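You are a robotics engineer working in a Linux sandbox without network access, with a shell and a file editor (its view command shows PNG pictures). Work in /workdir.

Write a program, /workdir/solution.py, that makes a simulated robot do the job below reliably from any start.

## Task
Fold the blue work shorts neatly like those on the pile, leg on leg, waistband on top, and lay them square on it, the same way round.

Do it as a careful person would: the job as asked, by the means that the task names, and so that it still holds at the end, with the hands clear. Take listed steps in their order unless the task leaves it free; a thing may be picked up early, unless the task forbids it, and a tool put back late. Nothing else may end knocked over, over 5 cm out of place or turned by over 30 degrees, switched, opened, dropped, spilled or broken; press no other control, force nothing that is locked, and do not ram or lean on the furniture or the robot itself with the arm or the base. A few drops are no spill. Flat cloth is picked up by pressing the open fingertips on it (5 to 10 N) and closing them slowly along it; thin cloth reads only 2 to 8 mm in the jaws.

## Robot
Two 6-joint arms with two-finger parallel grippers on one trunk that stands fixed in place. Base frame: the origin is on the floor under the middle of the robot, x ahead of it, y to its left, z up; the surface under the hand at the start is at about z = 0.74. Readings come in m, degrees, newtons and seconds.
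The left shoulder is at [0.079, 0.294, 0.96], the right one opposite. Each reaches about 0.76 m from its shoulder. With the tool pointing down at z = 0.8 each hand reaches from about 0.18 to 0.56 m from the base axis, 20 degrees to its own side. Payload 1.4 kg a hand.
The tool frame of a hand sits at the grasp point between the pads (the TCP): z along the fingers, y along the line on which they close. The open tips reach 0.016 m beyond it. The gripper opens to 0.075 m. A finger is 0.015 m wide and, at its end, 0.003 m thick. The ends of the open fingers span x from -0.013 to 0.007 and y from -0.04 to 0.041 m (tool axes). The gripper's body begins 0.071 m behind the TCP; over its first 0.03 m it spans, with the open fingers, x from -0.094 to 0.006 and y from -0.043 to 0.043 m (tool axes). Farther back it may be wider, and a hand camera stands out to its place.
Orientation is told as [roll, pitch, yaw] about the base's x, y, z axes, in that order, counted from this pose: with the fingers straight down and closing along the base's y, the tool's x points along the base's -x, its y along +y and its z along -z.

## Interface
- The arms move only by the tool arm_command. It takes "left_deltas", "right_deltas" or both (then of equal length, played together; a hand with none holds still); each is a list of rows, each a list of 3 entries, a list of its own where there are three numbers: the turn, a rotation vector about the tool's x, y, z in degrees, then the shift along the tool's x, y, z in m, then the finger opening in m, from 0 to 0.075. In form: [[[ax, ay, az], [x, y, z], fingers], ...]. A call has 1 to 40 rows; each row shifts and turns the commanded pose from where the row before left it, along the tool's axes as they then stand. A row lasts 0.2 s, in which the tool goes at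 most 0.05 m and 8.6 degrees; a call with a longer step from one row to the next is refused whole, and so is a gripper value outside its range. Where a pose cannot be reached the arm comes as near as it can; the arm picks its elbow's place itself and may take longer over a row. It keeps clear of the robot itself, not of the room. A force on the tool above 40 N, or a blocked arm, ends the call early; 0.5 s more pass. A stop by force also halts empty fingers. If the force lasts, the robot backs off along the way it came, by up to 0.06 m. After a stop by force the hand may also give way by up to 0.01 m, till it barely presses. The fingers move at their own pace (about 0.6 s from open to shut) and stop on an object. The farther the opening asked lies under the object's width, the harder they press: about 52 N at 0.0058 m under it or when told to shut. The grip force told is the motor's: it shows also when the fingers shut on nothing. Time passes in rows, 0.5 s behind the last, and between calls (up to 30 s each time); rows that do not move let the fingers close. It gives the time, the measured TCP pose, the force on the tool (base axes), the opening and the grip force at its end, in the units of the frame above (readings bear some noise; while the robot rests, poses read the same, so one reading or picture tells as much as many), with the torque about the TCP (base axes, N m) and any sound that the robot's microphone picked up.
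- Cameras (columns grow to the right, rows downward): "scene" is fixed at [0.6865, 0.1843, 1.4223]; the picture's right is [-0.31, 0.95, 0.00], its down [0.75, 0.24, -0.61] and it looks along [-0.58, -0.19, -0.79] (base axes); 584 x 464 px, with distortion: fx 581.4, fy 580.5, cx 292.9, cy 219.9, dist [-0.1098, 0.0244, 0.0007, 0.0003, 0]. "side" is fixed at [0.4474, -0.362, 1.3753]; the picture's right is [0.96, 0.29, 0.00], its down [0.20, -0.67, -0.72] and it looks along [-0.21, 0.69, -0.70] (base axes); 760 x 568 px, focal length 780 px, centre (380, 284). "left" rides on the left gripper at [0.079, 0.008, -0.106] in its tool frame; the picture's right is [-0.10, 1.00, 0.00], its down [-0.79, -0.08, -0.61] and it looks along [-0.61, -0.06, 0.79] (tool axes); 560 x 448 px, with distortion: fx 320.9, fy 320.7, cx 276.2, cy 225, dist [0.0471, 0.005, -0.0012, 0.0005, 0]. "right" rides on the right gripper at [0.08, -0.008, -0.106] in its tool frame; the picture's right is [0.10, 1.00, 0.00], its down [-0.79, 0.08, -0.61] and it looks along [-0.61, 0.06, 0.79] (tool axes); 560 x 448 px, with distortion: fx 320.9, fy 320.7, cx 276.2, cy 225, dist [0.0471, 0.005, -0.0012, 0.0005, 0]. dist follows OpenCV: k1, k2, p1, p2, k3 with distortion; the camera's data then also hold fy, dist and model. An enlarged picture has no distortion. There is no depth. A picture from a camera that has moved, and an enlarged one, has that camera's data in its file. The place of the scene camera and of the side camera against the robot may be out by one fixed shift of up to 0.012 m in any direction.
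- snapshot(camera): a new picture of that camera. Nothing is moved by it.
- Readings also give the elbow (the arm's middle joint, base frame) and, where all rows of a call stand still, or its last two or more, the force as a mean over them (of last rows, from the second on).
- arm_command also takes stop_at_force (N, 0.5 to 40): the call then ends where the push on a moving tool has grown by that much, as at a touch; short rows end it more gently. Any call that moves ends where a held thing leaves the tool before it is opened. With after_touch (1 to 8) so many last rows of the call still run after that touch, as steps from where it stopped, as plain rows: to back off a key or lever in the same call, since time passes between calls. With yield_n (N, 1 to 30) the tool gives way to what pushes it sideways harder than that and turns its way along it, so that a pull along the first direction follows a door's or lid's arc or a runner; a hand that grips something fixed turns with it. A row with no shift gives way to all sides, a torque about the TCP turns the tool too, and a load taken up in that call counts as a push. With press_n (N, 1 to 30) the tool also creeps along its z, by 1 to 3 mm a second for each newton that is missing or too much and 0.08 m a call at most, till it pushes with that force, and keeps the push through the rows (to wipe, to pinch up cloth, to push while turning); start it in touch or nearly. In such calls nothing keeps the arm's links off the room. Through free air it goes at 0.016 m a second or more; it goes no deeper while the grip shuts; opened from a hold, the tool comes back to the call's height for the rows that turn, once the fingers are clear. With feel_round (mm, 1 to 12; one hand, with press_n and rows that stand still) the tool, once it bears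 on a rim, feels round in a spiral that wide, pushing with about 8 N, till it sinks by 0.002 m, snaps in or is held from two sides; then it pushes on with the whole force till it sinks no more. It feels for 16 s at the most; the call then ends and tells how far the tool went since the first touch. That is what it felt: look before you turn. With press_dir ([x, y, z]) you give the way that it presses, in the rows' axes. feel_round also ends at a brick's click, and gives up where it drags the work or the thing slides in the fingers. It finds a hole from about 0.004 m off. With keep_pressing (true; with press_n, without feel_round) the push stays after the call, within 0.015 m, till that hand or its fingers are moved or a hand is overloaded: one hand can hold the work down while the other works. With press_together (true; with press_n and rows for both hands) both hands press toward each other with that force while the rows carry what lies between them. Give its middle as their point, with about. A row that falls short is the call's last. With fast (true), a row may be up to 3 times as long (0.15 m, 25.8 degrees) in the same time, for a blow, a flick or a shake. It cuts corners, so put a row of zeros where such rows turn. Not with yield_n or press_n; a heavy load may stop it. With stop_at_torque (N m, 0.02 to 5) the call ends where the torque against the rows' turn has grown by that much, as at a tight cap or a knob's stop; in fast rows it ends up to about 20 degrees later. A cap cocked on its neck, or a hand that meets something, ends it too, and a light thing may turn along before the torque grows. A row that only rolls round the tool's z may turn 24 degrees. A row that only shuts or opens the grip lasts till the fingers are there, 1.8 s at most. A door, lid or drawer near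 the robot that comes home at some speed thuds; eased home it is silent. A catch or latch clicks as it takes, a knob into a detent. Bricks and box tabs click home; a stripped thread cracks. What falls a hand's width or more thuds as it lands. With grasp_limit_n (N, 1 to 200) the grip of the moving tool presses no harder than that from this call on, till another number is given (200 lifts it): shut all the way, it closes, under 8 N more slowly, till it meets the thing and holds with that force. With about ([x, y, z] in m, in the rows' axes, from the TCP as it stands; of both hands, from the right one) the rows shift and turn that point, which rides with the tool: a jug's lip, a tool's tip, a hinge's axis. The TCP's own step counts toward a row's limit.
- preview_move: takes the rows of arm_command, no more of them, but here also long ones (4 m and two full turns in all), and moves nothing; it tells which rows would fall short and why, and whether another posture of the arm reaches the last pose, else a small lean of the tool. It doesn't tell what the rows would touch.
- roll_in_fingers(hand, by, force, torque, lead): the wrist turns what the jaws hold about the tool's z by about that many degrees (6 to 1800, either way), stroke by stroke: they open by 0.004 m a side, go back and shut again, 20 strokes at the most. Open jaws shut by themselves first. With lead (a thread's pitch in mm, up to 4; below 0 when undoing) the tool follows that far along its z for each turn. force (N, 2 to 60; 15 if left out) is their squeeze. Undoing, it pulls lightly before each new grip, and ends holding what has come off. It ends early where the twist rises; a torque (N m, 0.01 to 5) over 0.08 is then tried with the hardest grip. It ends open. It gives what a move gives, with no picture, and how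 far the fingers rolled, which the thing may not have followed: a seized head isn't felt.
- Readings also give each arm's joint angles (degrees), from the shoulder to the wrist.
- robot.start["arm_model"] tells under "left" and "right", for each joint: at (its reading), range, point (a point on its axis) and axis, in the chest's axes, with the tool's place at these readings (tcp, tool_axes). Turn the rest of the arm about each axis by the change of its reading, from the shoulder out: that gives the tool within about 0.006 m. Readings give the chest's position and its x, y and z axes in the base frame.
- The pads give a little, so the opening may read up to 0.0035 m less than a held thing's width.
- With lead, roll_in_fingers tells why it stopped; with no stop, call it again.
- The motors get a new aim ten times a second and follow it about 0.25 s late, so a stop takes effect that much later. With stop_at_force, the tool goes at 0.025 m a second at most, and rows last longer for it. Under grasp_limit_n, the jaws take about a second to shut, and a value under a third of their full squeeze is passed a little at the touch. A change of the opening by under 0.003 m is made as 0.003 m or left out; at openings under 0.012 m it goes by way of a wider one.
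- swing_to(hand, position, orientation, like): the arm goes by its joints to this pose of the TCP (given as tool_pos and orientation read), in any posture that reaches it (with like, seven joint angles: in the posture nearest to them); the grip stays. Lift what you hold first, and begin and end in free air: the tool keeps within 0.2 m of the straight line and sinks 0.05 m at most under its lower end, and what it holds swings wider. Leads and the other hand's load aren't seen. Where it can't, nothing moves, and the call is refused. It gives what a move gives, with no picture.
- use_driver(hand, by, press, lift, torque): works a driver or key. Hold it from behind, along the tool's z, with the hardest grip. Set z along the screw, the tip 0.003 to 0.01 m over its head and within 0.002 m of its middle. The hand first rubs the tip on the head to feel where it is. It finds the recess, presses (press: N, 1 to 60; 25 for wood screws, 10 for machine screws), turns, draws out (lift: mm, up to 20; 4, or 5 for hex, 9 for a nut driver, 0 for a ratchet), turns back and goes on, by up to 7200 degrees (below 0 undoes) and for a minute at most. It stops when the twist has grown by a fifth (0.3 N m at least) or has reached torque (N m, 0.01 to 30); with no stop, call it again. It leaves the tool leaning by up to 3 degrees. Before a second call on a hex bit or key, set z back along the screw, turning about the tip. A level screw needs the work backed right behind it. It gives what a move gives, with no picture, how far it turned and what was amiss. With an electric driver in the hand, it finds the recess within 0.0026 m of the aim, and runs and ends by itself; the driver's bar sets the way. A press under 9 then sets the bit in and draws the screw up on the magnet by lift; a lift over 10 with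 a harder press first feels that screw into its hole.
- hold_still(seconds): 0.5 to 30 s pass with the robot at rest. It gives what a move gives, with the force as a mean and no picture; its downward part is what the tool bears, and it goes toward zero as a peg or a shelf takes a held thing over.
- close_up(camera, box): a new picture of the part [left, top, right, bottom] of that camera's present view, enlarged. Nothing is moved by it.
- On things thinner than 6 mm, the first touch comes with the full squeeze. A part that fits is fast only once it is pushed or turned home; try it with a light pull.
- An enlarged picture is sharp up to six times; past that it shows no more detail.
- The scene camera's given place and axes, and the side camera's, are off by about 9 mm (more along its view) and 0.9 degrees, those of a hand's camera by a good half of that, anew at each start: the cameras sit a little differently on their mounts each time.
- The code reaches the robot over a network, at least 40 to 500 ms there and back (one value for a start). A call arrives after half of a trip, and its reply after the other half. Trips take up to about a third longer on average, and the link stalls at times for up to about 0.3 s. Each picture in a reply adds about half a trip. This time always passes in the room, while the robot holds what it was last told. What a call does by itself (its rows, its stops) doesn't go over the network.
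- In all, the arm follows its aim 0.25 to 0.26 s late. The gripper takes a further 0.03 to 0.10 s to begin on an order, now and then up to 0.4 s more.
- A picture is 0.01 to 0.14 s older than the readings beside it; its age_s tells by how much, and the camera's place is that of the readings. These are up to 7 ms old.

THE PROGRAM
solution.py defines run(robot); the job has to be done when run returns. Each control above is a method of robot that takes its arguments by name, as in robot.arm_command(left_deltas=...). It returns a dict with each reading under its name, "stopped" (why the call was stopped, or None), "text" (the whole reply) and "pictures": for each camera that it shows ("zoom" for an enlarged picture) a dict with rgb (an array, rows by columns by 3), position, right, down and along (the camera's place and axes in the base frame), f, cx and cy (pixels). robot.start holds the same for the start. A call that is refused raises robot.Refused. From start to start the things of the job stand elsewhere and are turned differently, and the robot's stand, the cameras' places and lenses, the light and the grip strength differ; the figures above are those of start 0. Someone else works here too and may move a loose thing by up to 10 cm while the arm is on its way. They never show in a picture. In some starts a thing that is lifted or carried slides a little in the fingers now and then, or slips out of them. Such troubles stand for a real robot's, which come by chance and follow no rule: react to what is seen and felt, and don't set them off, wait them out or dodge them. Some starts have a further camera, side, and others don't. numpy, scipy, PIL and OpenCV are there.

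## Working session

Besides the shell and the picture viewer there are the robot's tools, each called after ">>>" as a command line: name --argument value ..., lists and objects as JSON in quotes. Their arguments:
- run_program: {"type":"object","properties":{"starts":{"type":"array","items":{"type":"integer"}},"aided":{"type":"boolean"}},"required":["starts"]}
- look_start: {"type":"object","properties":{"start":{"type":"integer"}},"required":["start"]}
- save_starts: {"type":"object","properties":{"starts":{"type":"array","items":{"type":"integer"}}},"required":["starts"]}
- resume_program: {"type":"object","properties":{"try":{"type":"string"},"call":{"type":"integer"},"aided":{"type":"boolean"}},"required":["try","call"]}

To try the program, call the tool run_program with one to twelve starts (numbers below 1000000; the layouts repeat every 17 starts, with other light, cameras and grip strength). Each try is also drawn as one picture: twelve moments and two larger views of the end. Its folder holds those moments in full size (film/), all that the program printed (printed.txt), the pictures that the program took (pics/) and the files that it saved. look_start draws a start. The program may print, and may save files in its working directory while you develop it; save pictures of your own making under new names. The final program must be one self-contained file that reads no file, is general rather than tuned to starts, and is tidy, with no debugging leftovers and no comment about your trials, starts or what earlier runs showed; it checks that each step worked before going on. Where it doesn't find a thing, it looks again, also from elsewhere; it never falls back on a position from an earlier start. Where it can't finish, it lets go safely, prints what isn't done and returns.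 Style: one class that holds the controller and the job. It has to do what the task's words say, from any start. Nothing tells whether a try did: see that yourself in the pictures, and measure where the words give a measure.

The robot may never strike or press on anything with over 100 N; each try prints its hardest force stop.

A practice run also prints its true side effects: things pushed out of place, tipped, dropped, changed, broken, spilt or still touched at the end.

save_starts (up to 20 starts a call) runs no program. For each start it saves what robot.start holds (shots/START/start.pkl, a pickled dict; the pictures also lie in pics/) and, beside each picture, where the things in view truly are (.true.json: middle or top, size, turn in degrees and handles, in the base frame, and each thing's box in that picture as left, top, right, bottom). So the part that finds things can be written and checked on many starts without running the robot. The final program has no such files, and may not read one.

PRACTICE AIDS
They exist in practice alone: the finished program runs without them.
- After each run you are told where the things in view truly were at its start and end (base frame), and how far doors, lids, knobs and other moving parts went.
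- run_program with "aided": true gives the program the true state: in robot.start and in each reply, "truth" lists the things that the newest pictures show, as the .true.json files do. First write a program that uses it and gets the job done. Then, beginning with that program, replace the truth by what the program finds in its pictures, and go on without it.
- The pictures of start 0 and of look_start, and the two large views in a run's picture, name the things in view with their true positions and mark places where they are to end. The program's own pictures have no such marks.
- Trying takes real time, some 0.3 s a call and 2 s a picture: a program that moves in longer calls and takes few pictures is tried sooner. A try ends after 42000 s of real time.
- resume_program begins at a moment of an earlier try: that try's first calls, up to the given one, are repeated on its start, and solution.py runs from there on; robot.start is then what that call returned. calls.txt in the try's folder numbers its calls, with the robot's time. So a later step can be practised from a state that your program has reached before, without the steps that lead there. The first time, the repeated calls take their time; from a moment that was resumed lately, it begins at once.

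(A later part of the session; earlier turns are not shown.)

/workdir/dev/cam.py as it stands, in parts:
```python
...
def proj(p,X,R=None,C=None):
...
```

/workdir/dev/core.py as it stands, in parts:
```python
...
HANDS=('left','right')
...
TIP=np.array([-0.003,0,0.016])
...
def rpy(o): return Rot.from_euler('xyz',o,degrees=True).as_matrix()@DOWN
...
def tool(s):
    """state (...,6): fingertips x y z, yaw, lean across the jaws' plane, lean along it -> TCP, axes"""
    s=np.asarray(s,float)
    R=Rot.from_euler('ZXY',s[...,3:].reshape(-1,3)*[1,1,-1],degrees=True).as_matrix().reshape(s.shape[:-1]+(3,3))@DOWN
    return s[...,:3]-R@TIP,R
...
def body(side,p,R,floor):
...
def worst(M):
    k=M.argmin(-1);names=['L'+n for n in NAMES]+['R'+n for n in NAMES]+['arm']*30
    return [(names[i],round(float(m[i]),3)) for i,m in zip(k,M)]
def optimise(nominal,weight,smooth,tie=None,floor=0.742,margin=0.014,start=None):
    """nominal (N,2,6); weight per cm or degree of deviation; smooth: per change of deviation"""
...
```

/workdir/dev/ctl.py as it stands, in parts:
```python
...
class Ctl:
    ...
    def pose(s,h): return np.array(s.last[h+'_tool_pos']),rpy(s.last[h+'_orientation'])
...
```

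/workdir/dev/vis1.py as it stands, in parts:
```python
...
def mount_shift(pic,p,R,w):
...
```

```bash
cd /workdir; cat dev/e5.py dev/e6.py dev/cam.py dev/vis1.py dev/mk.py dev/orth.py dev/mont.py dev/fake2.py; python3 dev/mont.py 480 3 runs/010_start7/pics/04[3-6]*.png runs/010_start7/pics/04[89]*.png runs/010_start7/pics/05*.png
```

```text
LOOK=np.array([[0.40,0.33,1.06,-45,5,22],[0.40,-0.25,1.06,45,-5,22]])
def raised(S,d): return S+np.array([0,0,d,0,0,0])
def job(c):
    calib(c)
    t=c.truth()[0]; x0=t['own_corners'][0][0]; yc=t['neck'][1]
    lay,sh,press,order,px,py=VARS[min(VARS,key=lambda k:np.abs(np.array(k)-fp(c.r.start)).sum())]; c.say('variant',lay,sh,press,order)
    c.travel(LOOK,'look'); c.snap('left','right')
    sw=0.42;back=(x0+sh-0.27) if order=='pull' else 0
    S,M,_=plan_pinch([[x0+sw-back,yc,ZT],[x0+sh,yc,ZT]],0,(35,0),(1,10));c.say('pinch',S[0],worst(M));S=S[0]
    if order=='pull':
        S1=plan_pinch([LOOK[0,:3],[x0+sh,yc,ZT]],0,(35,0),(1,10))[0][0];S1[0]=LOOK[0];S[1]=S1[1]
    both=(0,1) if order!='pull' else (1,)
    c.travel(raised(S,0.016),'hover',clear=0.82,hands=both,hold=1)
    pic=fixed(c,'right',c.snap('right')[0]); c.snap('left')
    ys=np.arange(yc-0.05,yc+0.05,0.0005)
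    uv=proj(pic,np.c_[np.full(len(ys),x0+sh-0.008),ys,np.full(len(ys),0.742)]).round().astype(int)
    g=ys[chroma(pic['rgb'])[0][uv[:,1],uv[:,0]]<-0.13];S[1,1]=(g.min()+g.max())/2;c.say('gap',g.min(),g.max())
    c.play([raised(S,0.007)],'aim',hold=1,hands=both)
    c.press(both,press); c.snap('right')
    if order=='both': c.close((0,1),0.004,press)
    else:
        c.close((1,),0.004,press)
        if order=='pull':
            c.snap('right');c.tr()
            S=plan_pinch([[x0+sw-back,yc,ZT],[x0+sh-back,yc,ZT]],0,(35,0),(1,10))[0][0]
            c.play([raised(S,0.008)],'pull',speed=0.02,hands=(1,));c.snap('left');c.tr()
            t=c.truth()[0];n=np.array(t['neck']);d=n-c.now()[1,:3];d[2]=0;S[0,:2]=(n-d/np.linalg.norm(d)*(0.48-sw))[:2]
            c.travel(raised(S,0.016),'hover',clear=0.82,hands=(0,),hold=1);c.snap('left')
            c.play([raised(S,0.007)],'aim',hold=1,hands=(0,));c.press((0,),press)
        c.close((0,),0.004,press)
    c.snap('left','right'); c.tr()
    if min(c.last['left_grip_width'],c.last['right_grip_width'])<0.0005: raise Stop('empty')
    P,M,_=plan_halve(c.now(),(max(0.29,x0+0.06),min(.12,yc+.2)),12);c.say(worst(M))
    if not c.play(P[1:3],'lift',speed=0.03): raise Stop('lift')
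    c.snap('right');c.tr()
    if not c.play(P[3:7],'hang',speed=0.035): raise Stop('hang')
    c.snap('left','right','scene','side');c.tr()
    if not c.play(P[7:],'lay',speed=0.03): raise Stop('lay')
    c.snap('left','right');c.tr()
    S=c.now();c.play([S],'open',grip=(0.05,0.05),hold=1)
    c.travel(LOOK,'look',clear=0.82,grip=(0.075,0.075)); c.snap('left','right','scene','side'); c.tr()
    t=c.truth()[0];K=np.array(t['own_corners']);n=np.array(t['neck'])
    if np.linalg.norm(K[0]-K[1])>0.06 or np.linalg.norm(K[2]-K[3])>0.06: raise Stop('halves')
    hc=(K[0]+K[1])/2;psi=heading(n-hc)-np.degrees(np.arctan2(0.317,0.48));f,l=unit(psi),unit(psi+90)
    a=n-0.274*f;a[2]=ZT+0.002
    S,M,_=plan_pinch([a-0.03*l,a-0.255*l],psi-90,(30,0));S=S[0];c.say('psi',psi,S,worst(M))
    c.travel(raised(S,0.02),'hover',clear=0.84,hold=1);c.snap('left','right')
    c.play([raised(S,0.008)],'aim',hold=1);c.press((0,1),press);c.close((0,1),0.004,press);c.snap('left','right');c.tr()
    P,M,_=plan_cross(c.now(),(px-0.139,py+0.158-0.03),0);c.say(worst(M))
    if not c.play(P[1:3],'lift',speed=0.03): raise Stop('lift')
    c.snap('left','right','scene');c.tr()
    if not c.play(P[3:8],'hang',speed=0.035): raise Stop('hang')
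    c.snap('left','right','scene','side');c.tr()
    if not c.play(P[8:],'lay',speed=0.03): raise Stop('lay')
    c.snap('left','right');c.tr()
    S=c.now();c.play([S],'open',grip=(0.05,0.05),hold=1)
    c.travel([[0.42,py+0.42,1.05,-85,5,30],[0.25,py+0.03,1.05,0,-18,15]],'look',clear=0.86,grip=(0.075,0.075)); c.snap('left','right','scene','side'); c.tr()
def raised(S,d): return S+np.array([0,0,d,0,0,0])
def job(c):
    c.snap('right');c.tr();t=c.truth()[0]
    five=t['neck'][1]>0.2
    if five:
        S=np.array([[0.40,0.33,1.06,-45,5,22],[0.52,0.04,ZT+0.004,10,0,15]])
        c.travel(raised(S,0.008),'hover',hands=(1,),grip=(None,0.03),hold=1);c.press((1,),4);c.snap('left','side');c.tr()
        S=c.now();S[1,0]-=0.05;S[1,1]-=0.02
        c.play([S],'slide',speed=0.015,hands=(1,),press_n=4);c.snap('left','side');c.tr()
        S=np.array([[0.40,0.33,1.06,-45,5,22],[0.45,-0.09,ZT+0.004,-75,0,0]])
        c.travel(raised(S,0.008),'hover',hands=(1,),grip=(None,0.05),hold=1);c.snap('right');c.press((1,),7);c.close((1,),0.004,7);c.snap('right','side')
        c.play([raised(c.now(),0.1)],'lift',speed=0.025,hands=(1,));c.snap('right','side','left');c.tr()
    else:
        S=np.array([[0.44,0.135,ZT+0.004,-75,0,25],[0.48,-0.045,ZT+0.004,-75,0,-10]])
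        S=plan_pinch(S[:,:3],-75,(25,-10))[0][0]
        c.travel(raised(S,0.008),'hover',hold=1);c.snap('left','right');c.press((0,1),7);c.close((0,1),0.004,7);c.snap('left','right','scene')
        c.play([raised(c.now(),0.1)],'lift',speed=0.025);c.snap('left','right','scene','side');c.tr()
        c.play([raised(c.now(),0.14)],'lift',speed=0.03);c.snap('left','right','scene','side');c.tr()
import numpy as np,cv2
def KD(p):
    return np.array([[p['f'],0,p['cx']],[0,p.get('fy',p['f']),p['cy']],[0,0,1.]]),np.array(p.get('dist',np.zeros(5)),float)
def RC(p): return np.array([p['right'],p['down'],p['along']]),np.array(p['position'])
def proj(p,X,R=None,C=None):
    K,D=KD(p)
    if R is None: R,C=RC(p)
    Y=(np.asarray(X,float).reshape(-1,3)-C)@R.T
    z=np.maximum(Y[:,2],1e-3);x=Y[:,0]/z;y=Y[:,1]/z;r=x*x+y*y
    k=1+D[0]*r+D[1]*r*r+D[4]*r**3
    u=x*k+2*D[2]*x*y+D[3]*(r+2*x*x);v=y*k+D[2]*(r+2*y*y)+2*D[3]*x*y
    o=np.c_[K[0,0]*u+K[0,2],K[1,1]*v+K[1,2]]
    o[(Y[:,2]<0.01)|(r>2.5)]=-1e4
    return o
def ortho(p,z=0.742,box=(0.1,0.9,-0.85,0.6),res=0.002,R=None,C=None):
    xs=np.arange(box[1],box[0],-res);ys=np.arange(box[3],box[2],-res)
    X,Y=np.meshgrid(xs,ys,indexing='ij')
    uv=proj(p,np.c_[X.ravel(),Y.ravel(),np.full(X.size,z)],R,C).reshape(*X.shape,2).astype(np.float32)
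    return cv2.remap(p['rgb'],uv,None,cv2.INTER_LINEAR)
def chroma(rgb):
    im=cv2.GaussianBlur(rgb,(0,0),0.8).astype(np.float32)
    return (im[...,2]-im[...,0])/(im[...,2]+im[...,0]+10),im.max(2)
def mount_shift(pic,p,R,w):
    ch,val=chroma(pic['rgb']);X=np.array([p+R@[0.007,sg*(w/2+0.0028),0.016] for sg in(-1,1)]);obs=[]
    for u,v in np.round(proj(pic,X)).astype(int):
        sl=np.s_[v-45:v+45,u-45:u+45]
        m=cv2.morphologyEx(((np.abs(ch[sl])<0.12)&(val[sl]<110)).astype(np.uint8),cv2.MORPH_OPEN,np.ones((3,3)))
        n,l,st,_=cv2.connectedComponentsWithStats(m);ys,xs=np.nonzero(l==1+np.argmax(st[1:,4]))
        obs.append((xs[ys<ys.min()+3].mean()+u-45,ys.min()+v-45))
    from scipy.optimize import least_squares
    Rc,C=RC(pic)
    return least_squares(lambda d:(proj(pic,X,Rc,C+R@d)-obs).ravel(),np.zeros(3),x_scale=0.001).x
def fixed(c,h,pic):
    p,R=c.pose(h);pic=dict(pic);pic['position']=pic['position']+R@c.mount[h];return pic
def calib(c):
    c.mount={h:mount_shift(c.r.start['pictures'][h],*c.pose(h),0.075) for h in('left','right')}
def tipat(p,R): return np.array(p,float)-R@[-0.003,0,0.016]
def fp(start): return tuple(np.round(start['pictures']['scene']['position'],4))+(round(float(start['pictures']['scene']['rgb'].mean()),0),)
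import pickle,numpy as np
def fp(start): return tuple(float(x) for x in np.round(start['pictures']['scene']['position'],4))+(round(float(start['pictures']['scene']['rgb'].mean()),0),)
def build(exp,V,libs='core plans cam vis1 ctl'):
    VARS={fp(pickle.load(open(f'/workdir/shots/{n}/start.pkl','rb'))):v for n,v in V.items()}
    open('/workdir/solution.py','w').write(''.join(open(f'/workdir/dev/{n}.py').read() for n in libs.split()+[exp])+f'VARS={VARS}\n')
PILE={0:(.419,-.413),1:(.328,-.615),2:(.365,-.507),3:(.38,-.51),4:(.406,-.617),5:(.342,-.403),6:(.426,-.422),7:(.407,-.406),8:(.416,-.457),9:(.404,-.414),10:(.413,-.411),11:(.394,-.508),12:(.38,-.56),13:(.4,-.61),14:(.383,-.551),15:(.33,-.514),16:(.345,-.505)}
import sys,pickle
exec(open('/workdir/dev/core.py').read());exec(open('/workdir/dev/cam.py').read())
def grid(im,box,res):
    im=np.ascontiguousarray(im)
    for x in np.arange(np.ceil(box[0]*10)/10,box[1],0.1):
        r=min(int((box[1]-x)/res),im.shape[0]-1);im[r,::3]=(255,0,0);cv2.putText(im,'%.1f'%x,(2,r-2),0,0.4,(255,0,0),1)
    for y in np.arange(np.ceil(box[2]*10)/10,box[3],0.1):
        c=min(int((box[3]-y)/res),im.shape[1]-1);im[::3,c]=(255,0,0);cv2.putText(im,'%.1f'%y,(c+2,12),0,0.4,(255,0,0),1)
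    return im
def sheet(items,box,res=0.002,cols=3,z=0.744):
    ims=[]
    for run,n in items:
        L=pickle.load(open(f'/workdir/runs/{run}/log.pkl','rb'));e=L[n]
        im=grid(ortho(e['pic'],z,box,res),box,res);cv2.putText(im,f"{run} {e['cam']} {e['n']}",(30,im.shape[0]-6),0,0.45,(255,255,0),1);ims.append(im)
    while len(ims)%cols: ims.append(ims[0]*0)
    cv2.imwrite('/workdir/tmp/a.png',np.vstack([np.hstack(ims[i:i+cols]) for i in range(0,len(ims),cols)])[...,::-1])
import sys,cv2,numpy as np,glob,os
def mont(files,out,w=470,cols=4):
    ims=[]
    for f in files:
        im=cv2.imread(f) if isinstance(f,str) else f
        h=int(w*0.8); s=min(w/im.shape[1],h/im.shape[0])
        im=cv2.resize(im,None,fx=s,fy=s,interpolation=cv2.INTER_AREA)
        t=np.zeros((h,w,3),np.uint8);t[:im.shape[0],:im.shape[1]]=im[:h,:w]
        if isinstance(f,str): cv2.putText(t,os.path.basename(f)[:-4],(4,16),0,0.5,(0,0,255),1)
        ims.append(t)
    while len(ims)%cols: ims.append(ims[0]*0)
    cv2.imwrite(out,np.vstack([np.hstack(ims[i:i+cols]) for i in range(0,len(ims),cols)]))
if __name__=='__main__':
    mont(sys.argv[3:],'/workdir/tmp/a.png',int(sys.argv[1]),int(sys.argv[2]))
import sys,pickle,json,glob,numpy as np,os
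from scipy.spatial.transform import Rotation as Rot
ns={};exec(open('/workdir/solution.py').read(),ns)
class Fake:
    class Refused(Exception): pass
    def __init__(s,n):
        s.start=pickle.load(open(f'/workdir/shots/{n}/start.pkl','rb'));T={}
        for f in glob.glob(f'/workdir/shots/{n}/pics/*.true.json'):
            j=json.load(open(f)); j=j if isinstance(j,list) else j.get('things',j)
            for t in j: T[t['name'],tuple(t['centre'])]=t
        s.start['truth']=list(T.values());s.o=dict(s.start);s.o['text']='';s.o['stopped']=None;s.n=0
    def arm_command(s,left_deltas=None,right_deltas=None,**kw):
        o=dict(s.o);n=0
        for h,rows in(('left',left_deltas),('right',right_deltas)):
            if rows is None: continue
            p=np.array(o[h+'_tool_pos']);R=ns['rpy'](o[h+'_orientation']);n=len(rows);assert 1<=n<=40
            for a,d,g in rows:
                assert np.linalg.norm(d)<=0.05 and np.linalg.norm(a)<=8.6 and 0<=g<=0.075,(h,a,d,g)
                p=p+R@d;R=R@Rot.from_rotvec(a,degrees=True).as_matrix()
            o[h+'_tool_pos']=p.tolist();o[h+'_orientation']=ns['to_rpy'](R).tolist();o[h+'_grip_width']=max(g,0.004)
        o['time_s']+=0.2*n+0.5;s.o=o;return o
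    def snapshot(s,camera):
        if camera not in s.start['pictures']: raise s.Refused()
        p=dict(s.start['pictures'][camera])
        if camera in('left','right'):
            R0=ns['rpy'](s.start[camera+'_orientation']);p0=np.array(s.start[camera+'_tool_pos']);R=ns['rpy'](s.o[camera+'_orientation']);T=R@R0.T
            for k in('right','down','along'): p[k]=T@p[k]
            p['position']=np.array(s.o[camera+'_tool_pos'])+T@(np.array(p['position'])-p0);p['rgb']=np.zeros_like(p['rgb'])+np.uint8([200,150,100])
        tr=json.loads(json.dumps(s.start['truth']))
        if s.o['time_s']>24:
            for t in tr:
                if t['name']=='blue work shorts': t['own_corners']=[[0.25,-0.18,0.745]]*2+[[0.69,0.02,0.745]]*2;t['neck']=[0.645,0.225,0.745]
        return dict(pictures={camera:p},truth=tr)
os.chdir('/workdir/tmp')
for n in sys.argv[1:]:
    ns['run'](Fake(n));print(n,''.join(l[:200].rstrip()+'\n' for l in open('log.txt') if 'snap' not in l and 'truth' not in l and (len(sys.argv)==2 or 'tight' in l or 'STOP' in l)))
```

View /workdir/tmp/a.png

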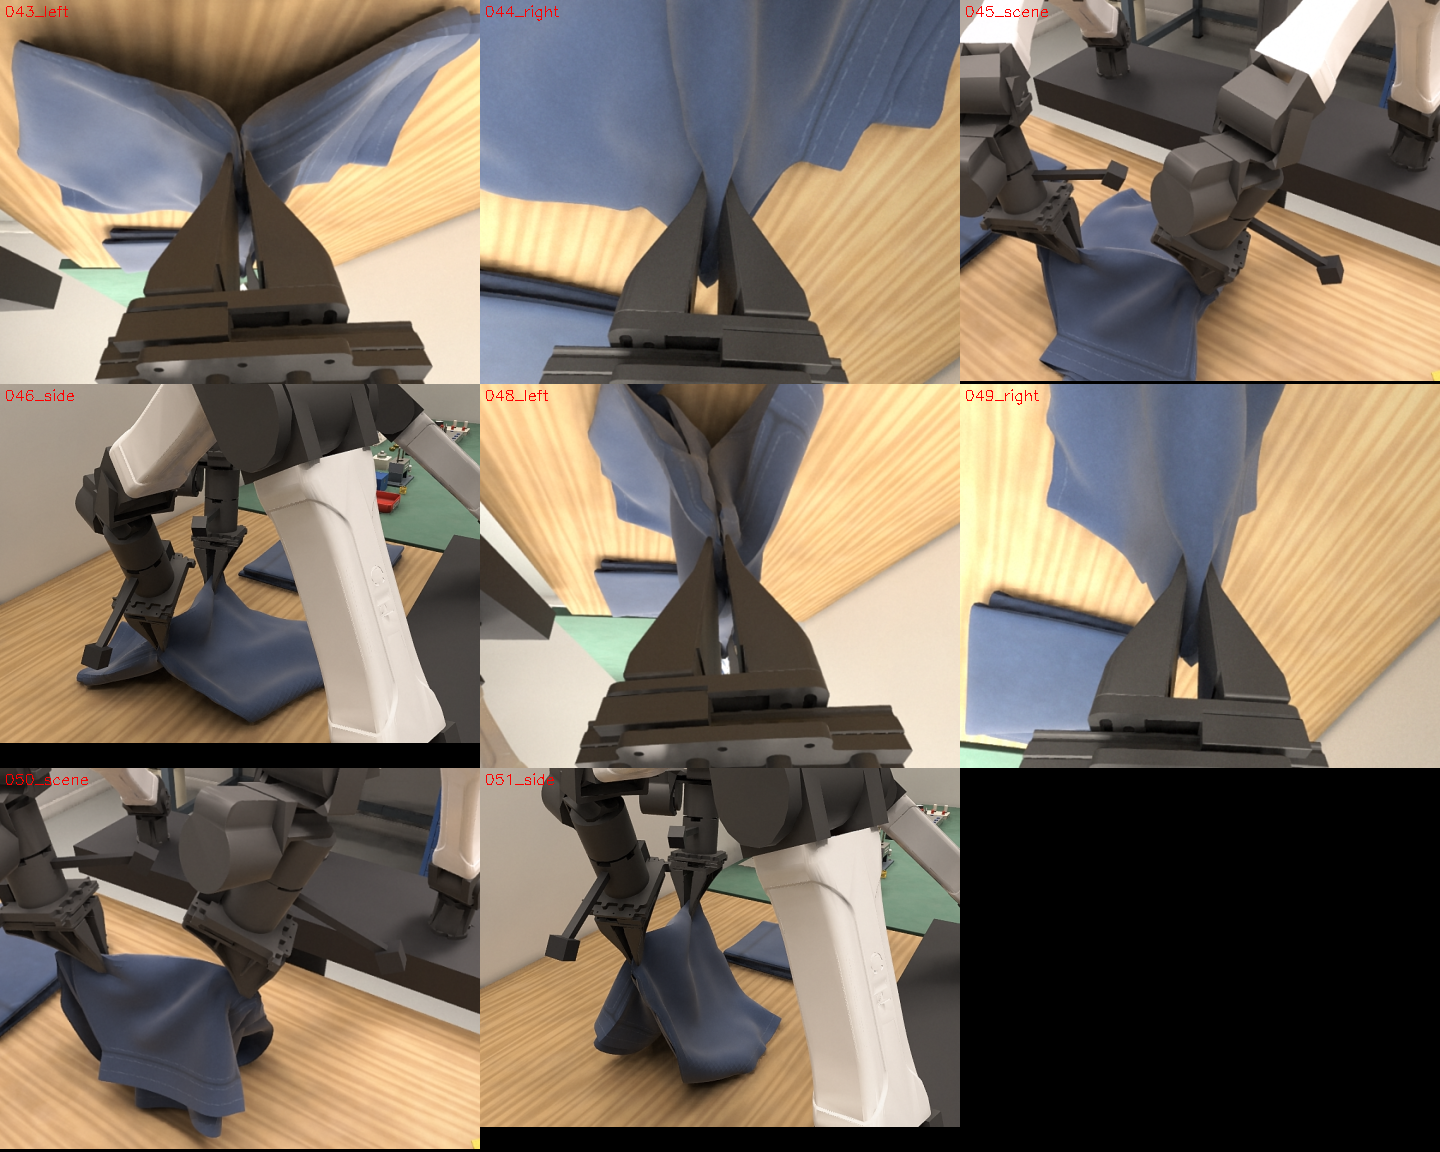

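View /workdir/start0/pics/000_scene.png

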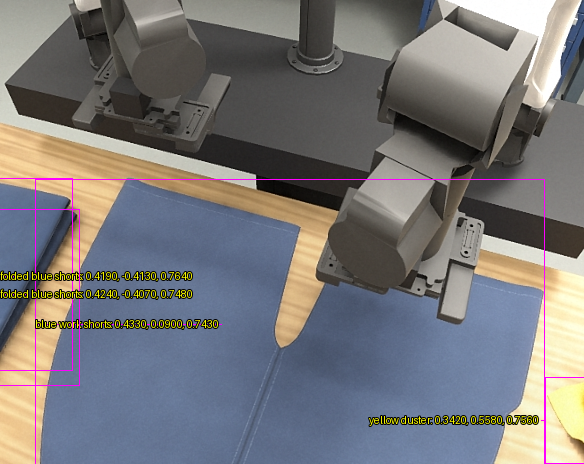

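View /workdir/start0/pics/000_side.png

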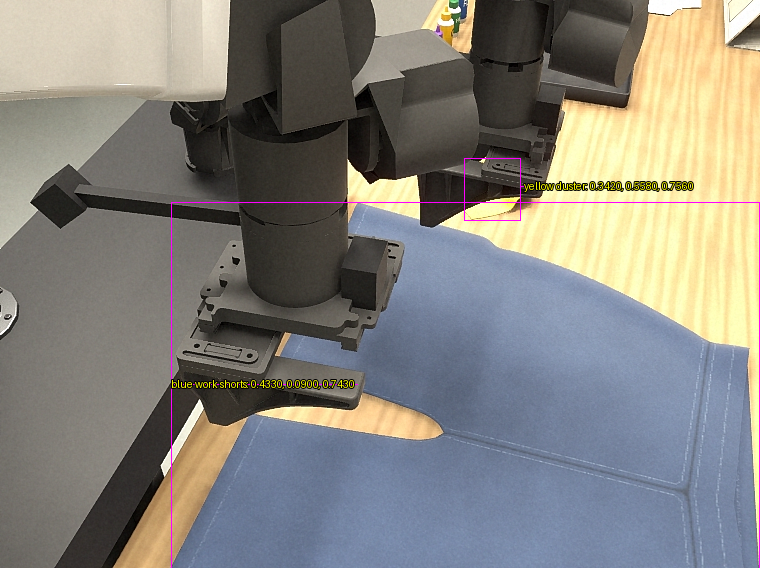

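```bash
cd /workdir; cat > dev/vis2.py <<'EOF'
from scipy.spatial import cKDTree
TABLE=0.742
HALF=np.array([[0.19,0],[0.175,0.013],[0.14,0.022],[0,0.0355],[0,0.317],[0.165,0.303],[0.225,0.287],[0.265,0.277],[0.325,0.26],[0.405,0.222],[0.44,0.197],[0.48,0.197],[0.48,0]])
SPREAD=np.r_[HALF,HALF[-2:0:-1]*[1,-1]]
HALVED=HALF[::-1]*[1,-1]
def turn(a):
    a=np.radians(a);return np.array([[np.cos(a),-np.sin(a)],[np.sin(a),np.cos(a)]])
def place(pose,pts): return np.asarray(pts,float)@turn(pose[2]).T+pose[:2]
def local(pose,pts): return (np.asarray(pts,float)[...,:2]-pose[:2])@turn(pose[2])
def sample(poly,step=0.004):
    P=[];N=[]
    for a,b in zip(poly,np.roll(poly,-1,0)):
        L=np.linalg.norm(b-a);n=int(np.ceil(L/step));P.append(a+(b-a)*((np.arange(n)+.5)/n)[:,None]);N.append(np.tile([a[1]-b[1],b[0]-a[0]],(n,1))/L)
    return np.concatenate(P),np.concatenate(N)
class View:
    def __init__(v,pic,pivot=None,shift=0):
        v.pic=pic;v.K=np.array([[pic['f'],0,pic['cx']],[0,pic.get('fy',pic['f']),pic['cy']],[0,0,1.]]);v.D=np.array(pic.get('dist',np.zeros(5)),float)
        v.R=np.array([pic['right'],pic['down'],pic['along']]);v.C=np.array(pic['position'])+shift
        v.hand=pivot is not None;v.pivot=pivot if v.hand else v.C
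        im=cv2.GaussianBlur(pic['rgb'],(0,0),0.9).astype(np.float32)
        ch=(im[...,2]-im[...,0])/(im[...,2]+im[...,0]+10);val=im.max(2)
        green=(im[...,1]-im[...,2])/(im[...,1]+im[...,2]+10)
        v.cloth=(ch>0.11)&(green<-0.03)
        warm=(ch<-0.1)&(im[...,0]>im[...,1])
        v.wood=warm&(val>0.42*np.percentile(val[warm],70)) if warm.any() else warm
        m=((ch>0.0)&(cv2.dilate(v.cloth.astype(np.uint8),np.ones((5,5)))>0)).astype(np.uint8)
        m=cv2.morphologyEx(m,cv2.MORPH_OPEN,np.ones((3,3)))
        g=cv2.GaussianBlur(m.astype(np.float32),(0,0),2.5);gy,gx=np.gradient(g)
        y,x=np.nonzero(m>cv2.erode(m,cv2.getStructuringElement(cv2.MORPH_CROSS,(3,3))))
        n=-np.c_[gx[y,x],gy[y,x]];n/=np.linalg.norm(n,axis=1,keepdims=True)+1e-9;p=np.c_[x,y]+0.5*n
        ok=v.at(v.wood,p+4*n)&v.at(v.cloth,p-4*n)
        p,n=p[ok][::3],n[ok][::3]
        v.px=p;v.rays=v.ray(p);v.out=v.ray(p+n)
    def at(v,mask,uv):
        u,w=np.round(uv).astype(int).T;ok=(u>=0)&(w>=0)&(u<mask.shape[1])&(w<mask.shape[0])
        return ok&mask[np.clip(w,0,mask.shape[0]-1),np.clip(u,0,mask.shape[1]-1)]
    def ray(v,uv):
        if not len(uv): return np.zeros((0,3))
        d=cv2.undistortPoints(np.asarray(uv,float).reshape(-1,1,2),v.K,v.D)[:,0]
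        return np.c_[d,np.ones(len(d))]@v.R
    def pixel(v,X): return proj(v.pic,X,v.R,v.C)
    def ground(v,rays,z,err=np.zeros(6)):
        T=Rot.from_rotvec(err[:3]).as_matrix();C=v.pivot+T@(v.C-v.pivot)+err[3:];d=rays@T.T
        t=(z-C[2])/np.minimum(d[:,2],-0.05)
        return C[:2]+d[:,:2]*t[:,None],t
def search(views,poly,angles,box=(0.0,1.0,-0.95,0.7),res=0.008,z=TABLE):
    xs,ys=np.arange(box[0],box[1],res),np.arange(box[2],box[3],res)
    X=np.stack([*np.meshgrid(xs,ys,indexing='ij'),np.full((len(xs),len(ys)),z)],-1).reshape(-1,3);E=np.zeros(len(X),np.float32)
    for v in views:
        uv=v.pixel(X);E+=v.at(v.cloth,uv).astype(int)-v.at(v.wood,uv)
    E=np.clip(E,-1,1).reshape(len(xs),len(ys));best=(-1e9,None)
    for a in angles:
        q=poly@turn(a).T;o=q.min(0)-5*res;T=np.zeros(np.ceil((q.max(0)-o)/res).astype(int)+5,np.uint8)
        cv2.fillPoly(T,[np.round((q-o)/res)[:,::-1].astype(np.int32)],1)
        T=(T+2.*(T-cv2.dilate(T,np.ones((9,9))).astype(float))).astype(np.float32)
        S=cv2.matchTemplate(E,T,cv2.TM_CCORR);i,j=np.unravel_index(S.argmax(),S.shape)
        if S[i,j]>best[0]: best=(S[i,j],np.array([xs[i]-o[0],ys[j]-o[1],a]),S[i,j]/np.abs(T).sum())
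    return best[1:]
def fit(views,poly,pose,z=TABLE,loose=(0.05,10),gates=(0.06,0.04,0.025,0.015,0.01,0.007),keep=None,near=None):
    P,N=sample(poly)
    if keep is not None: k=keep(P,N);P,N=P[k],N[k]
    tree=cKDTree(np.c_[P,0.06*N]);pose0=np.array(pose,float)
    sig=np.concatenate([[loose[0],loose[0],loose[1]]]+[[.06,.06,.04,.003,.003,.004] if v.hand else [.012,.012,.012,.007,.007,.007] for v in views])
    x=np.zeros(len(sig));used=[]
    for gate in np.repeat(gates,2):
        H=np.eye(len(x));g=x.copy();used=[]
        for i,v in enumerate(views):
            if len(v.rays)<5: used.append(np.zeros((0,3)));continue
            ix=np.r_[0:3,3+6*i:9+6*i]
            def pts(y,rays):
                e=y*sig[ix];G,t=v.ground(rays,z,e[3:]);return local(pose0+e[:3],G),t,G
            q,t,G=pts(x[ix],v.rays);n=pts(x[ix],v.out)[0]-q;n/=np.linalg.norm(n,axis=1,keepdims=True)+1e-12
            j=tree.query(np.c_[q,0.06*n])[1];ok=(np.linalg.norm(q-P[j],axis=1)<gate+0.002)&((n*N[j]).sum(1)>0.5)&(t<1.2)
            if near is not None: ok&=np.linalg.norm(G-v.pivot[:2],axis=1)<near
            j,rays=j[ok],v.rays[ok]
            res=lambda y:((pts(y,rays)[0]-P[j])*N[j]).sum(1)
            r=res(x[ix]);J=np.stack([(res(x[ix]+1e-3*e)-r)/1e-3 for e in np.eye(9)],1)
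            w=(t[ok]/v.K[0,0]*3/0.02)/(0.0015+0.003*t[ok])**2/(1+(3*r/gate)**2)
            H[np.ix_(ix,ix)]+=J.T@(J*w[:,None]);g[ix]+=J.T@(w*r);used.append(np.c_[q[ok],r])
        x-=np.linalg.solve(H,g)
    for i,v in enumerate(views): v.err=(x*sig)[3+6*i:9+6*i];v.used=used[i]
    U=np.concatenate(used);seen=(cKDTree(U[:,:2]).query(P)[0]<0.008) if len(U) else np.zeros(len(P),bool)
    return pose0+(x*sig)[:3],seen.mean(),(np.linalg.inv(H)*np.outer(sig,sig))[:3,:3]
EOF
cat > tmp/t1.py <<'EOF'
import glob,json
for n in 'core cam vis1 vis2'.split(): exec(open(f'/workdir/dev/{n}.py').read())
allu=[]
for run in sorted(glob.glob('/workdir/runs/009_*')):
    n=int(run.split('start')[1]);st=pickle.load(open(f'/workdir/shots/{n}/start.pkl','rb'));L=pickle.load(open(run+'/log.pkl','rb'))
    mount={h:mount_shift(st['pictures'][h],np.array(st[h+'_tool_pos']),rpy(st[h+'_orientation']),0.075) for h in HANDS}
    def hv(pic,rd,h):
        p,R=np.array(rd[h+'_tool_pos']),rpy(rd[h+'_orientation']);return View(pic,p+R@TIP,R@mount[h])
    t0=time.time()
    V=[hv(e['pic'],e['read'],e['cam']) for e in L[:2]]+[hv(st['pictures'][h],st,h) for h in HANDS]+[View(st['pictures'][k]) for k in('scene','side') if k in st['pictures']]
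    p,sc=search(V,SPREAD,range(-30,31,5));q,cov,C=fit(V,SPREAD,p)
    t=[t for e in L[:2] for t in e['truth'] if t['name']=='blue work shorts'][0];tp=np.array([t['own_corners'][0][0],t['neck'][1],0])
    print(n,tp,'search',p-tp,round(sc,2),'fit',q-tp,round(cov,2),np.sqrt(np.diag(C)),'%.1fs'%(time.time()-t0),[np.degrees(v.err[:3]).round(1) for v in V[:2]])
    allu+=[v.used for v in V]
U=np.concatenate(allu);im=np.full((1000,1340,3),255,np.uint8)
for s,w,r in U: im[int((0.49-s)*2000)%1000,int((0.335-w)*2000)%1340]=0
cv2.polylines(im,[np.c_[(0.335-SPREAD[:,1])*2000,(0.49-SPREAD[:,0])*2000].astype(np.int32)],True,(0,0,255),1)
cv2.imwrite('/workdir/tmp/a.png',im)
EOF
OMP_NUM_THREADS=1 python3 tmp/t1.py
```

```text
0 [0.195 0.09  0.   ] search [-0.003  0.005  0.   ] 0.82 fit [ 0.001  0.001 -0.222] 0.92 [0.003 0.002 0.44 ] 0.3s [array([-0.9, -1.1, -0.9]), array([-2.6,  0.5,  2.7])]
11 [ 0.195 -0.01   0.   ] search [0.005 0.001 0.   ] 0.82 fit [-0.004 -0.001  0.574] 0.89 [0.003 0.002 0.463] 0.3s [array([ 0.8,  0.9, -1.8]), array([ 2.2,  2.9, -2.8])]
14 [ 0.195 -0.06   0.   ] search [0.005 0.003 0.   ] 0.82 fit [ 0.    -0.001 -0.067] 0.94 [0.003 0.002 0.434] 0.3s [array([-0.7,  0.3, -1.5]), array([-0.6,  4.2, -1.2])]
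15 [ 0.195 -0.01   0.   ] search [0.005 0.001 0.   ] 0.89 fit [-0.     0.002 -0.258] 0.85 [0.003 0.002 0.544] 0.2s [array([ 1.4, -0.3,  1.4]), array([-0.1,  1. ,  1. ])]
16 [ 0.195 -0.01   0.   ] search [0.005 0.009 0.   ] 0.84 fit [-0.003  0.001 -0.101] 0.87 [0.003 0.002 0.464] 0.2s [array([ 0.5,  0.1, -0.9]), array([-1. , -0.6,  2.9])]
2 [ 0.195 -0.01   0.   ] search [-0.003 -0.007  0.   ] 0.84 fit [-0.007 -0.002 -0.103] 0.97 [0.003 0.002 0.421] 0.3s [array([ 1.3, -1.4, -0.2]), array([ 1.3, -1.4, -3.6])]
4 [ 0.195 -0.11   0.   ] search [-0.003  0.005  0.   ] 0.84 fit [-0.006  0.001 -0.573] 1.0 [0.003 0.002 0.437] 0.3s [array([-1.8, -1.6,  1.6]), array([ 2. , -1.4, -0.5])]
5 [0.195 0.09  0.   ] search [0.005 0.005 0.   ] 0.85 fit [ 0.    -0.002  0.361] 0.97 [0.003 0.002 0.441] 0.3s [array([-1.1,  1. , -0.2]), array([ 0.9, -0.8, -2.3])]
6 [0.295 0.09  0.   ] search [-0.007 -0.003  0.   ] 0.83 fit [-0.001  0.001 -0.242] 0.99 [0.002 0.002 0.385] 0.3s [array([-1.1, -7.9,  4.1]), array([ 0.5, -0.6,  0.7])]
7 [0.195 0.09  0.   ] search [-0.003  0.005  0.   ] 0.88 fit [-0.005  0.001 -0.553] 1.0 [0.003 0.002 0.491] 0.2s [array([-1.9, -0.4,  1. ]), array([-0.8, -1. , -0.3])]
8 [0.195 0.04  0.   ] search [-0.003 -0.001  0.   ] 0.84 fit [-0.003 -0.003  0.59 ] 0.95 [0.003 0.002 0.474] 0.2s [array([ 0.7,  0.3, -0.1]), array([ 0.7, -3.9, -1.4])]
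9 [0.245 0.09  0.   ] search [0.011 0.005 0.   ] 0.84 fit [-0.003  0.003  0.54 ] 0.91 [0.003 0.002 0.455] 0.2s [array([ 4.4,  4.1, -1.3]), array([0.7, 2.3, 0. ])]
```

View /workdir/tmp/a.png

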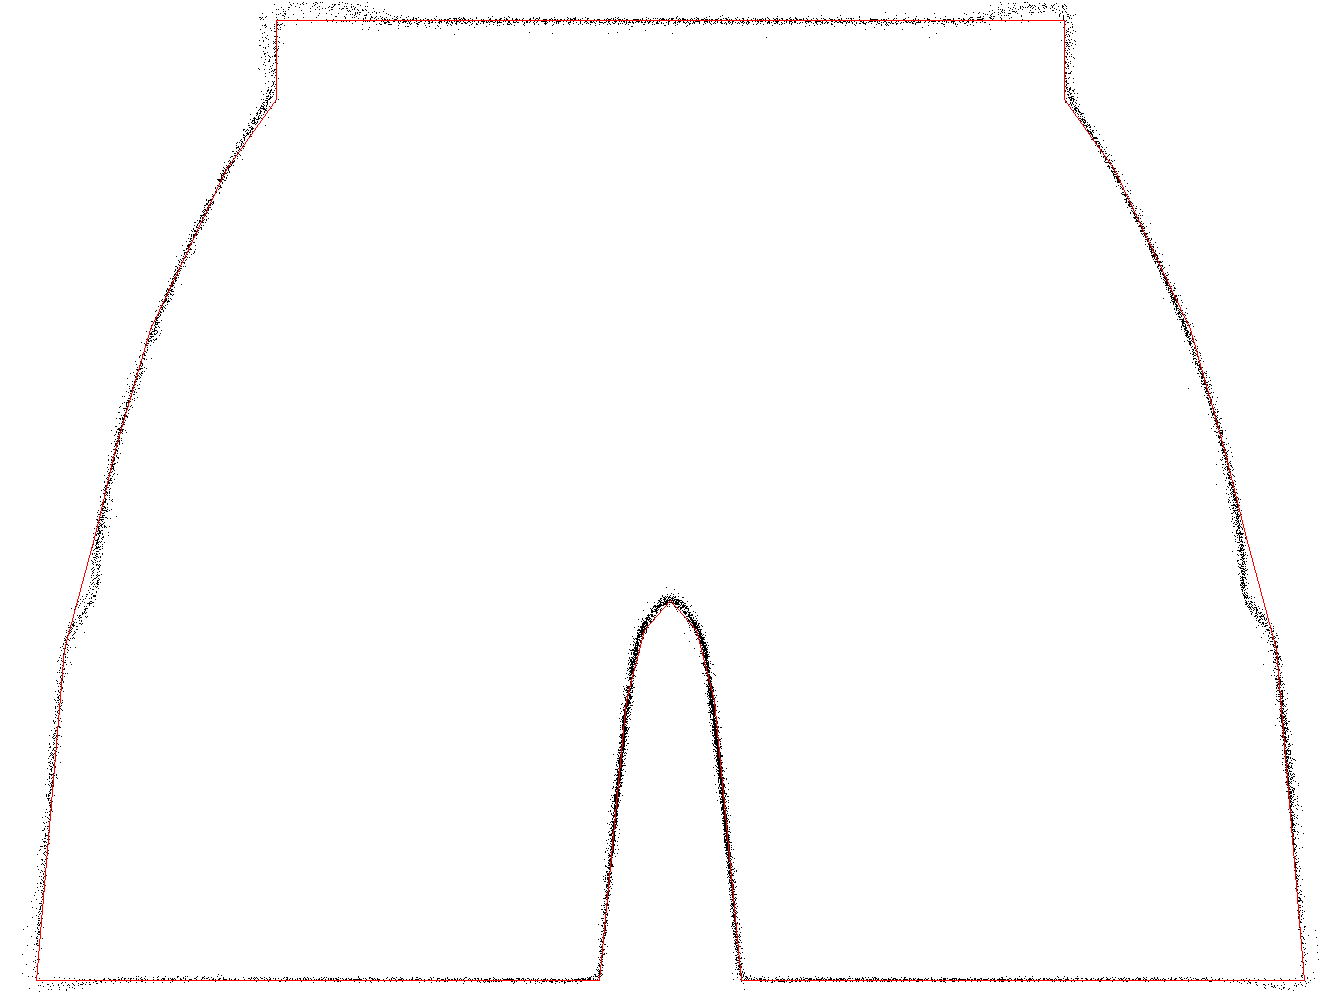

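```bash
cd /workdir; sed -i 's/^HALF=.*/HALF=np.array([[0.19,0],[0.186,0.009],[0.168,0.017],[0,0.0355],[0,0.317],[0.168,0.303],[0.19,0.288],[0.225,0.286],[0.265,0.277],[0.325,0.259],[0.365,0.243],[0.405,0.223],[0.443,0.199],[0.48,0.199],[0.48,0]])/' dev/vis2.py
cat > dev/plans2.py <<'EOF'
ZT=0.742
def width(s): return np.interp(s,*HALF[4:-1].T)
def pinch_plan(tips,yaw,turn_w,lean=(20,20),floor=ZT,free=(),move=300):
    nom=np.array([[[*tips[k],yaw[k],0,lean[k]] for k in range(2)]],float)
    w=np.array([[[move,move,300,turn_w[k],100,0.15] for k in range(2)]])
    return optimise(nom,w,0,floor=floor,margin=0.017)
ARC=np.array([[.62,.62],[.35,.86],[.03,1.],[-.17,.88],[-.45,.66],[-.74,.43],[-.92,.23],[-.99,.07]])
def flip_nominal(base,held,S0):
    nom=np.zeros((len(ARC),2,6));t=np.linspace(0,1,len(ARC))
    for k in(0,1):
        s,r=held[k]
        nom[:,k,:2]=place(base,np.c_[np.full(len(ARC),s),r*ARC[:,0]]);nom[:,k,2]=ZT+r*ARC[:,1]
        nom[:,k,3]=base[2]+(S0[k,3]-base[2])*(1-t);nom[:,k,4]=30*t;nom[:,k,5]=S0[k,5]*(1-t*(k==1))
    return nom
def flip_plan(base,held,S0):
    nom=flip_nominal(base,held,S0)
    w=np.tile([2.,1.5,2.,0.12,0.1,0.08],(len(nom),2,1));w[-2:,:,:3]=8;w[-2:,:,3:5]=0.2
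    return optimise(nom,w,[1,1,1,.3,.3,.3])+(nom,)
EOF
cat > tmp/t2.py <<'EOF'
for n in 'core cam vis1 vis2 plans2'.split(): exec(open(f'/workdir/dev/{n}.py').read())
print('hem pick, right hand')
for x in (0.225,0.24,0.27):
  for y in (0.17,0.22,0.27,0.30,0.32,0.35,0.37):
    S,M,c=pinch_plan([[0.61,y-0.10,ZT],[x,y,ZT]],(-10,10),(0.3,0.3))
    print(x,y,S[0,0,3:].round(0),S[0,1,3:].round(0),worst(M),round(c))
EOF
OMP_NUM_THREADS=1 python3 tmp/t2.py
```

```text
hem pick, right hand
0.225 0.17 [-10.  -0.  26.] [21.  0. 43.] [('Rplat', -0.025)] 115477
0.225 0.22 [-8. -0. 22.] [10.  0. 44.] [('Rplat', -0.023)] 105542
0.225 0.27 [-8. -0. 19.] [28.  0. 43.] [('Rplat', -0.026)] 120759
0.225 0.3 [-9.  0. 20.] [42.  0. 44.] [('Rplat', -0.025)] 113468
0.225 0.32 [-11.   0.  42.] [60.  0. 39.] [('Rplat', -0.012)] 54453
0.225 0.35 [-10.  -0.  31.] [79.  0. 44.] [('Rplat', 0.001)] 17587
0.225 0.37 [-10.   0.  29.] [78.  0. 47.] [('Rplat', 0.0)] 28421
0.24 0.17 [-6. -0. 27.] [15. -0. 47.] [('Rplat', -0.018)] 81284
0.24 0.22 [-11.  -0.  22.] [10.  0. 47.] [('Rplat', -0.018)] 83675
0.24 0.27 [-10.   0.  36.] [21.  0. 46.] [('Rplat', -0.018)] 100005
0.24 0.3 [-9. -0. 22.] [32.  0. 46.] [('Rplat', -0.018)] 95693
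0.24 0.32 [-12.  -0.  39.] [79.  0. 38.] [('Rplat', 0.017)] 441
0.24 0.35 [-10.   0.  30.] [79.  0. 45.] [('Rplat', 0.015)] 1167
0.24 0.37 [-10.   0.  29.] [78.  0. 48.] [('Rfloor', 0.007)] 12666
0.27 0.17 [-15.  -0.  44.] [54.  0. 20.] [('Rplat', 0.017)] 187
0.27 0.22 [-12.  -0.  40.] [57.  0. 27.] [('Rplat', 0.017)] 208
0.27 0.27 [-12.  -0.  36.] [59.  0. 34.] [('Rplat', 0.017)] 228
0.27 0.3 [-10.  -0.  31.] [58.  0. 44.] [('Rplat', 0.017)] 224
0.27 0.32 [-10.   0.  30.] [58.  0. 44.] [('Rplat', 0.017)] 224
0.27 0.35 [-10.  -0.  27.] [72.  0. 46.] [('Rfloor', 0.011)] 3535
0.27 0.37 [-10.   0.  26.] [72.  0. 50.] [('Rfloor', 0.003)] 21268
```

```bash
cd /workdir; cat > tmp/t2.py <<'EOF'
for n in 'core cam vis1 vis2 plans2'.split(): exec(open(f'/workdir/dev/{n}.py').read())
# smallest yaw at which the right hand can make a level pinch
Y,L=np.meshgrid(np.arange(-40,121,5),np.arange(-50,55,2.5),indexing='ij')
for y in (0.15,0.18,0.21,0.24,0.27,0.30,0.33,0.35):
  out=[]
  for x in (0.225,0.245,0.265,0.285,0.32):
    S=np.zeros(Y.shape+(6,));S[...,:3]=[x,y,ZT];S[...,3]=Y;S[...,5]=L
    M=body(-1,*tool(S),ZT)[0].min(-1);ok=(M>0.014).any(1);ys=Y[ok,0]
    seg=np.split(ys,np.nonzero(np.diff(ys)>5)[0]+1)
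    out.append(' '.join('%d..%d(%d)'%(s[0],s[-1],L[0,M[list(Y[:,0]).index(s[0])].argmax()]) for s in seg if len(s)))
  print(y,' | '.join('%-24s'%o for o in out))
print('left hand, waist')
for y in (0.33,0.27,0.17,0.1,0.05,0):
  out=[]
  for x in (0.57,0.61,0.65,0.69,0.72):
    S=np.zeros(Y.shape+(6,));S[...,:3]=[x,y,ZT];S[...,3]=Y-40;S[...,5]=L
    M=body(1,*tool(S),ZT)[0].min(-1);ok=(M>0.014).any(1);ys=Y[ok,0]-40
    out.append('%d..%d'%(ys[0],ys[-1]) if len(ys) else '')
  print(y,' | '.join('%-12s'%o for o in out))
EOF
OMP_NUM_THREADS=1 python3 tmp/t2.py
```

```text
0.15 -40..-10(-25) 70..75(0)  | -40..-10(-20) 60..120(2) | -40..-5(-15) 45..120(5)  | -40..0(-12) 30..120(5)   | -40..120(-15)           
0.18 -40..-20(-25)            | -40..-25(-20) 65..120(10) | -40..-25(-17) 50..120(10) | -40..-35(-22) 40..120(12) | 10..120(17)             
0.21 -40..-30(-25)            | -40..-35(-22) 65..120(15) | -40..-40(-30) 55..120(17) | 45..120(17)              | 25..120(25)             
0.24 -40..-40(-30)            | 70..120(22)              | 60..120(22)              | 50..120(25)              | 30..120(42)             
0.27                          | 70..120(27)              | 60..120(30)              | 50..115(42)              | 30..105(42)             
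0.3                          | 70..115(35)              | 60..110(42)              | 50..100(42)              | 45..90(42)              
0.33                          | 75..95(42)               | 60..85(42)               |                          |                         
0.35                          |                          |                          |                          |                         
left hand, waist
0.33 -80..80      | -70..75      | -55..60      | -35..40      | -15..20     
0.27 -80..80      | -75..70      | -60..55      | -40..35      | -20..15     
0.17 -80..70      | -80..55      | -65..40      | -45..20      |             
0.1 -80..50      | -80..40      | -60..25      | -35..0       |             
0.05 -80..40      | -75..25      | -55..10      |              |             
0 -80..25      | -70..10      | -40..-10     |              |             
```

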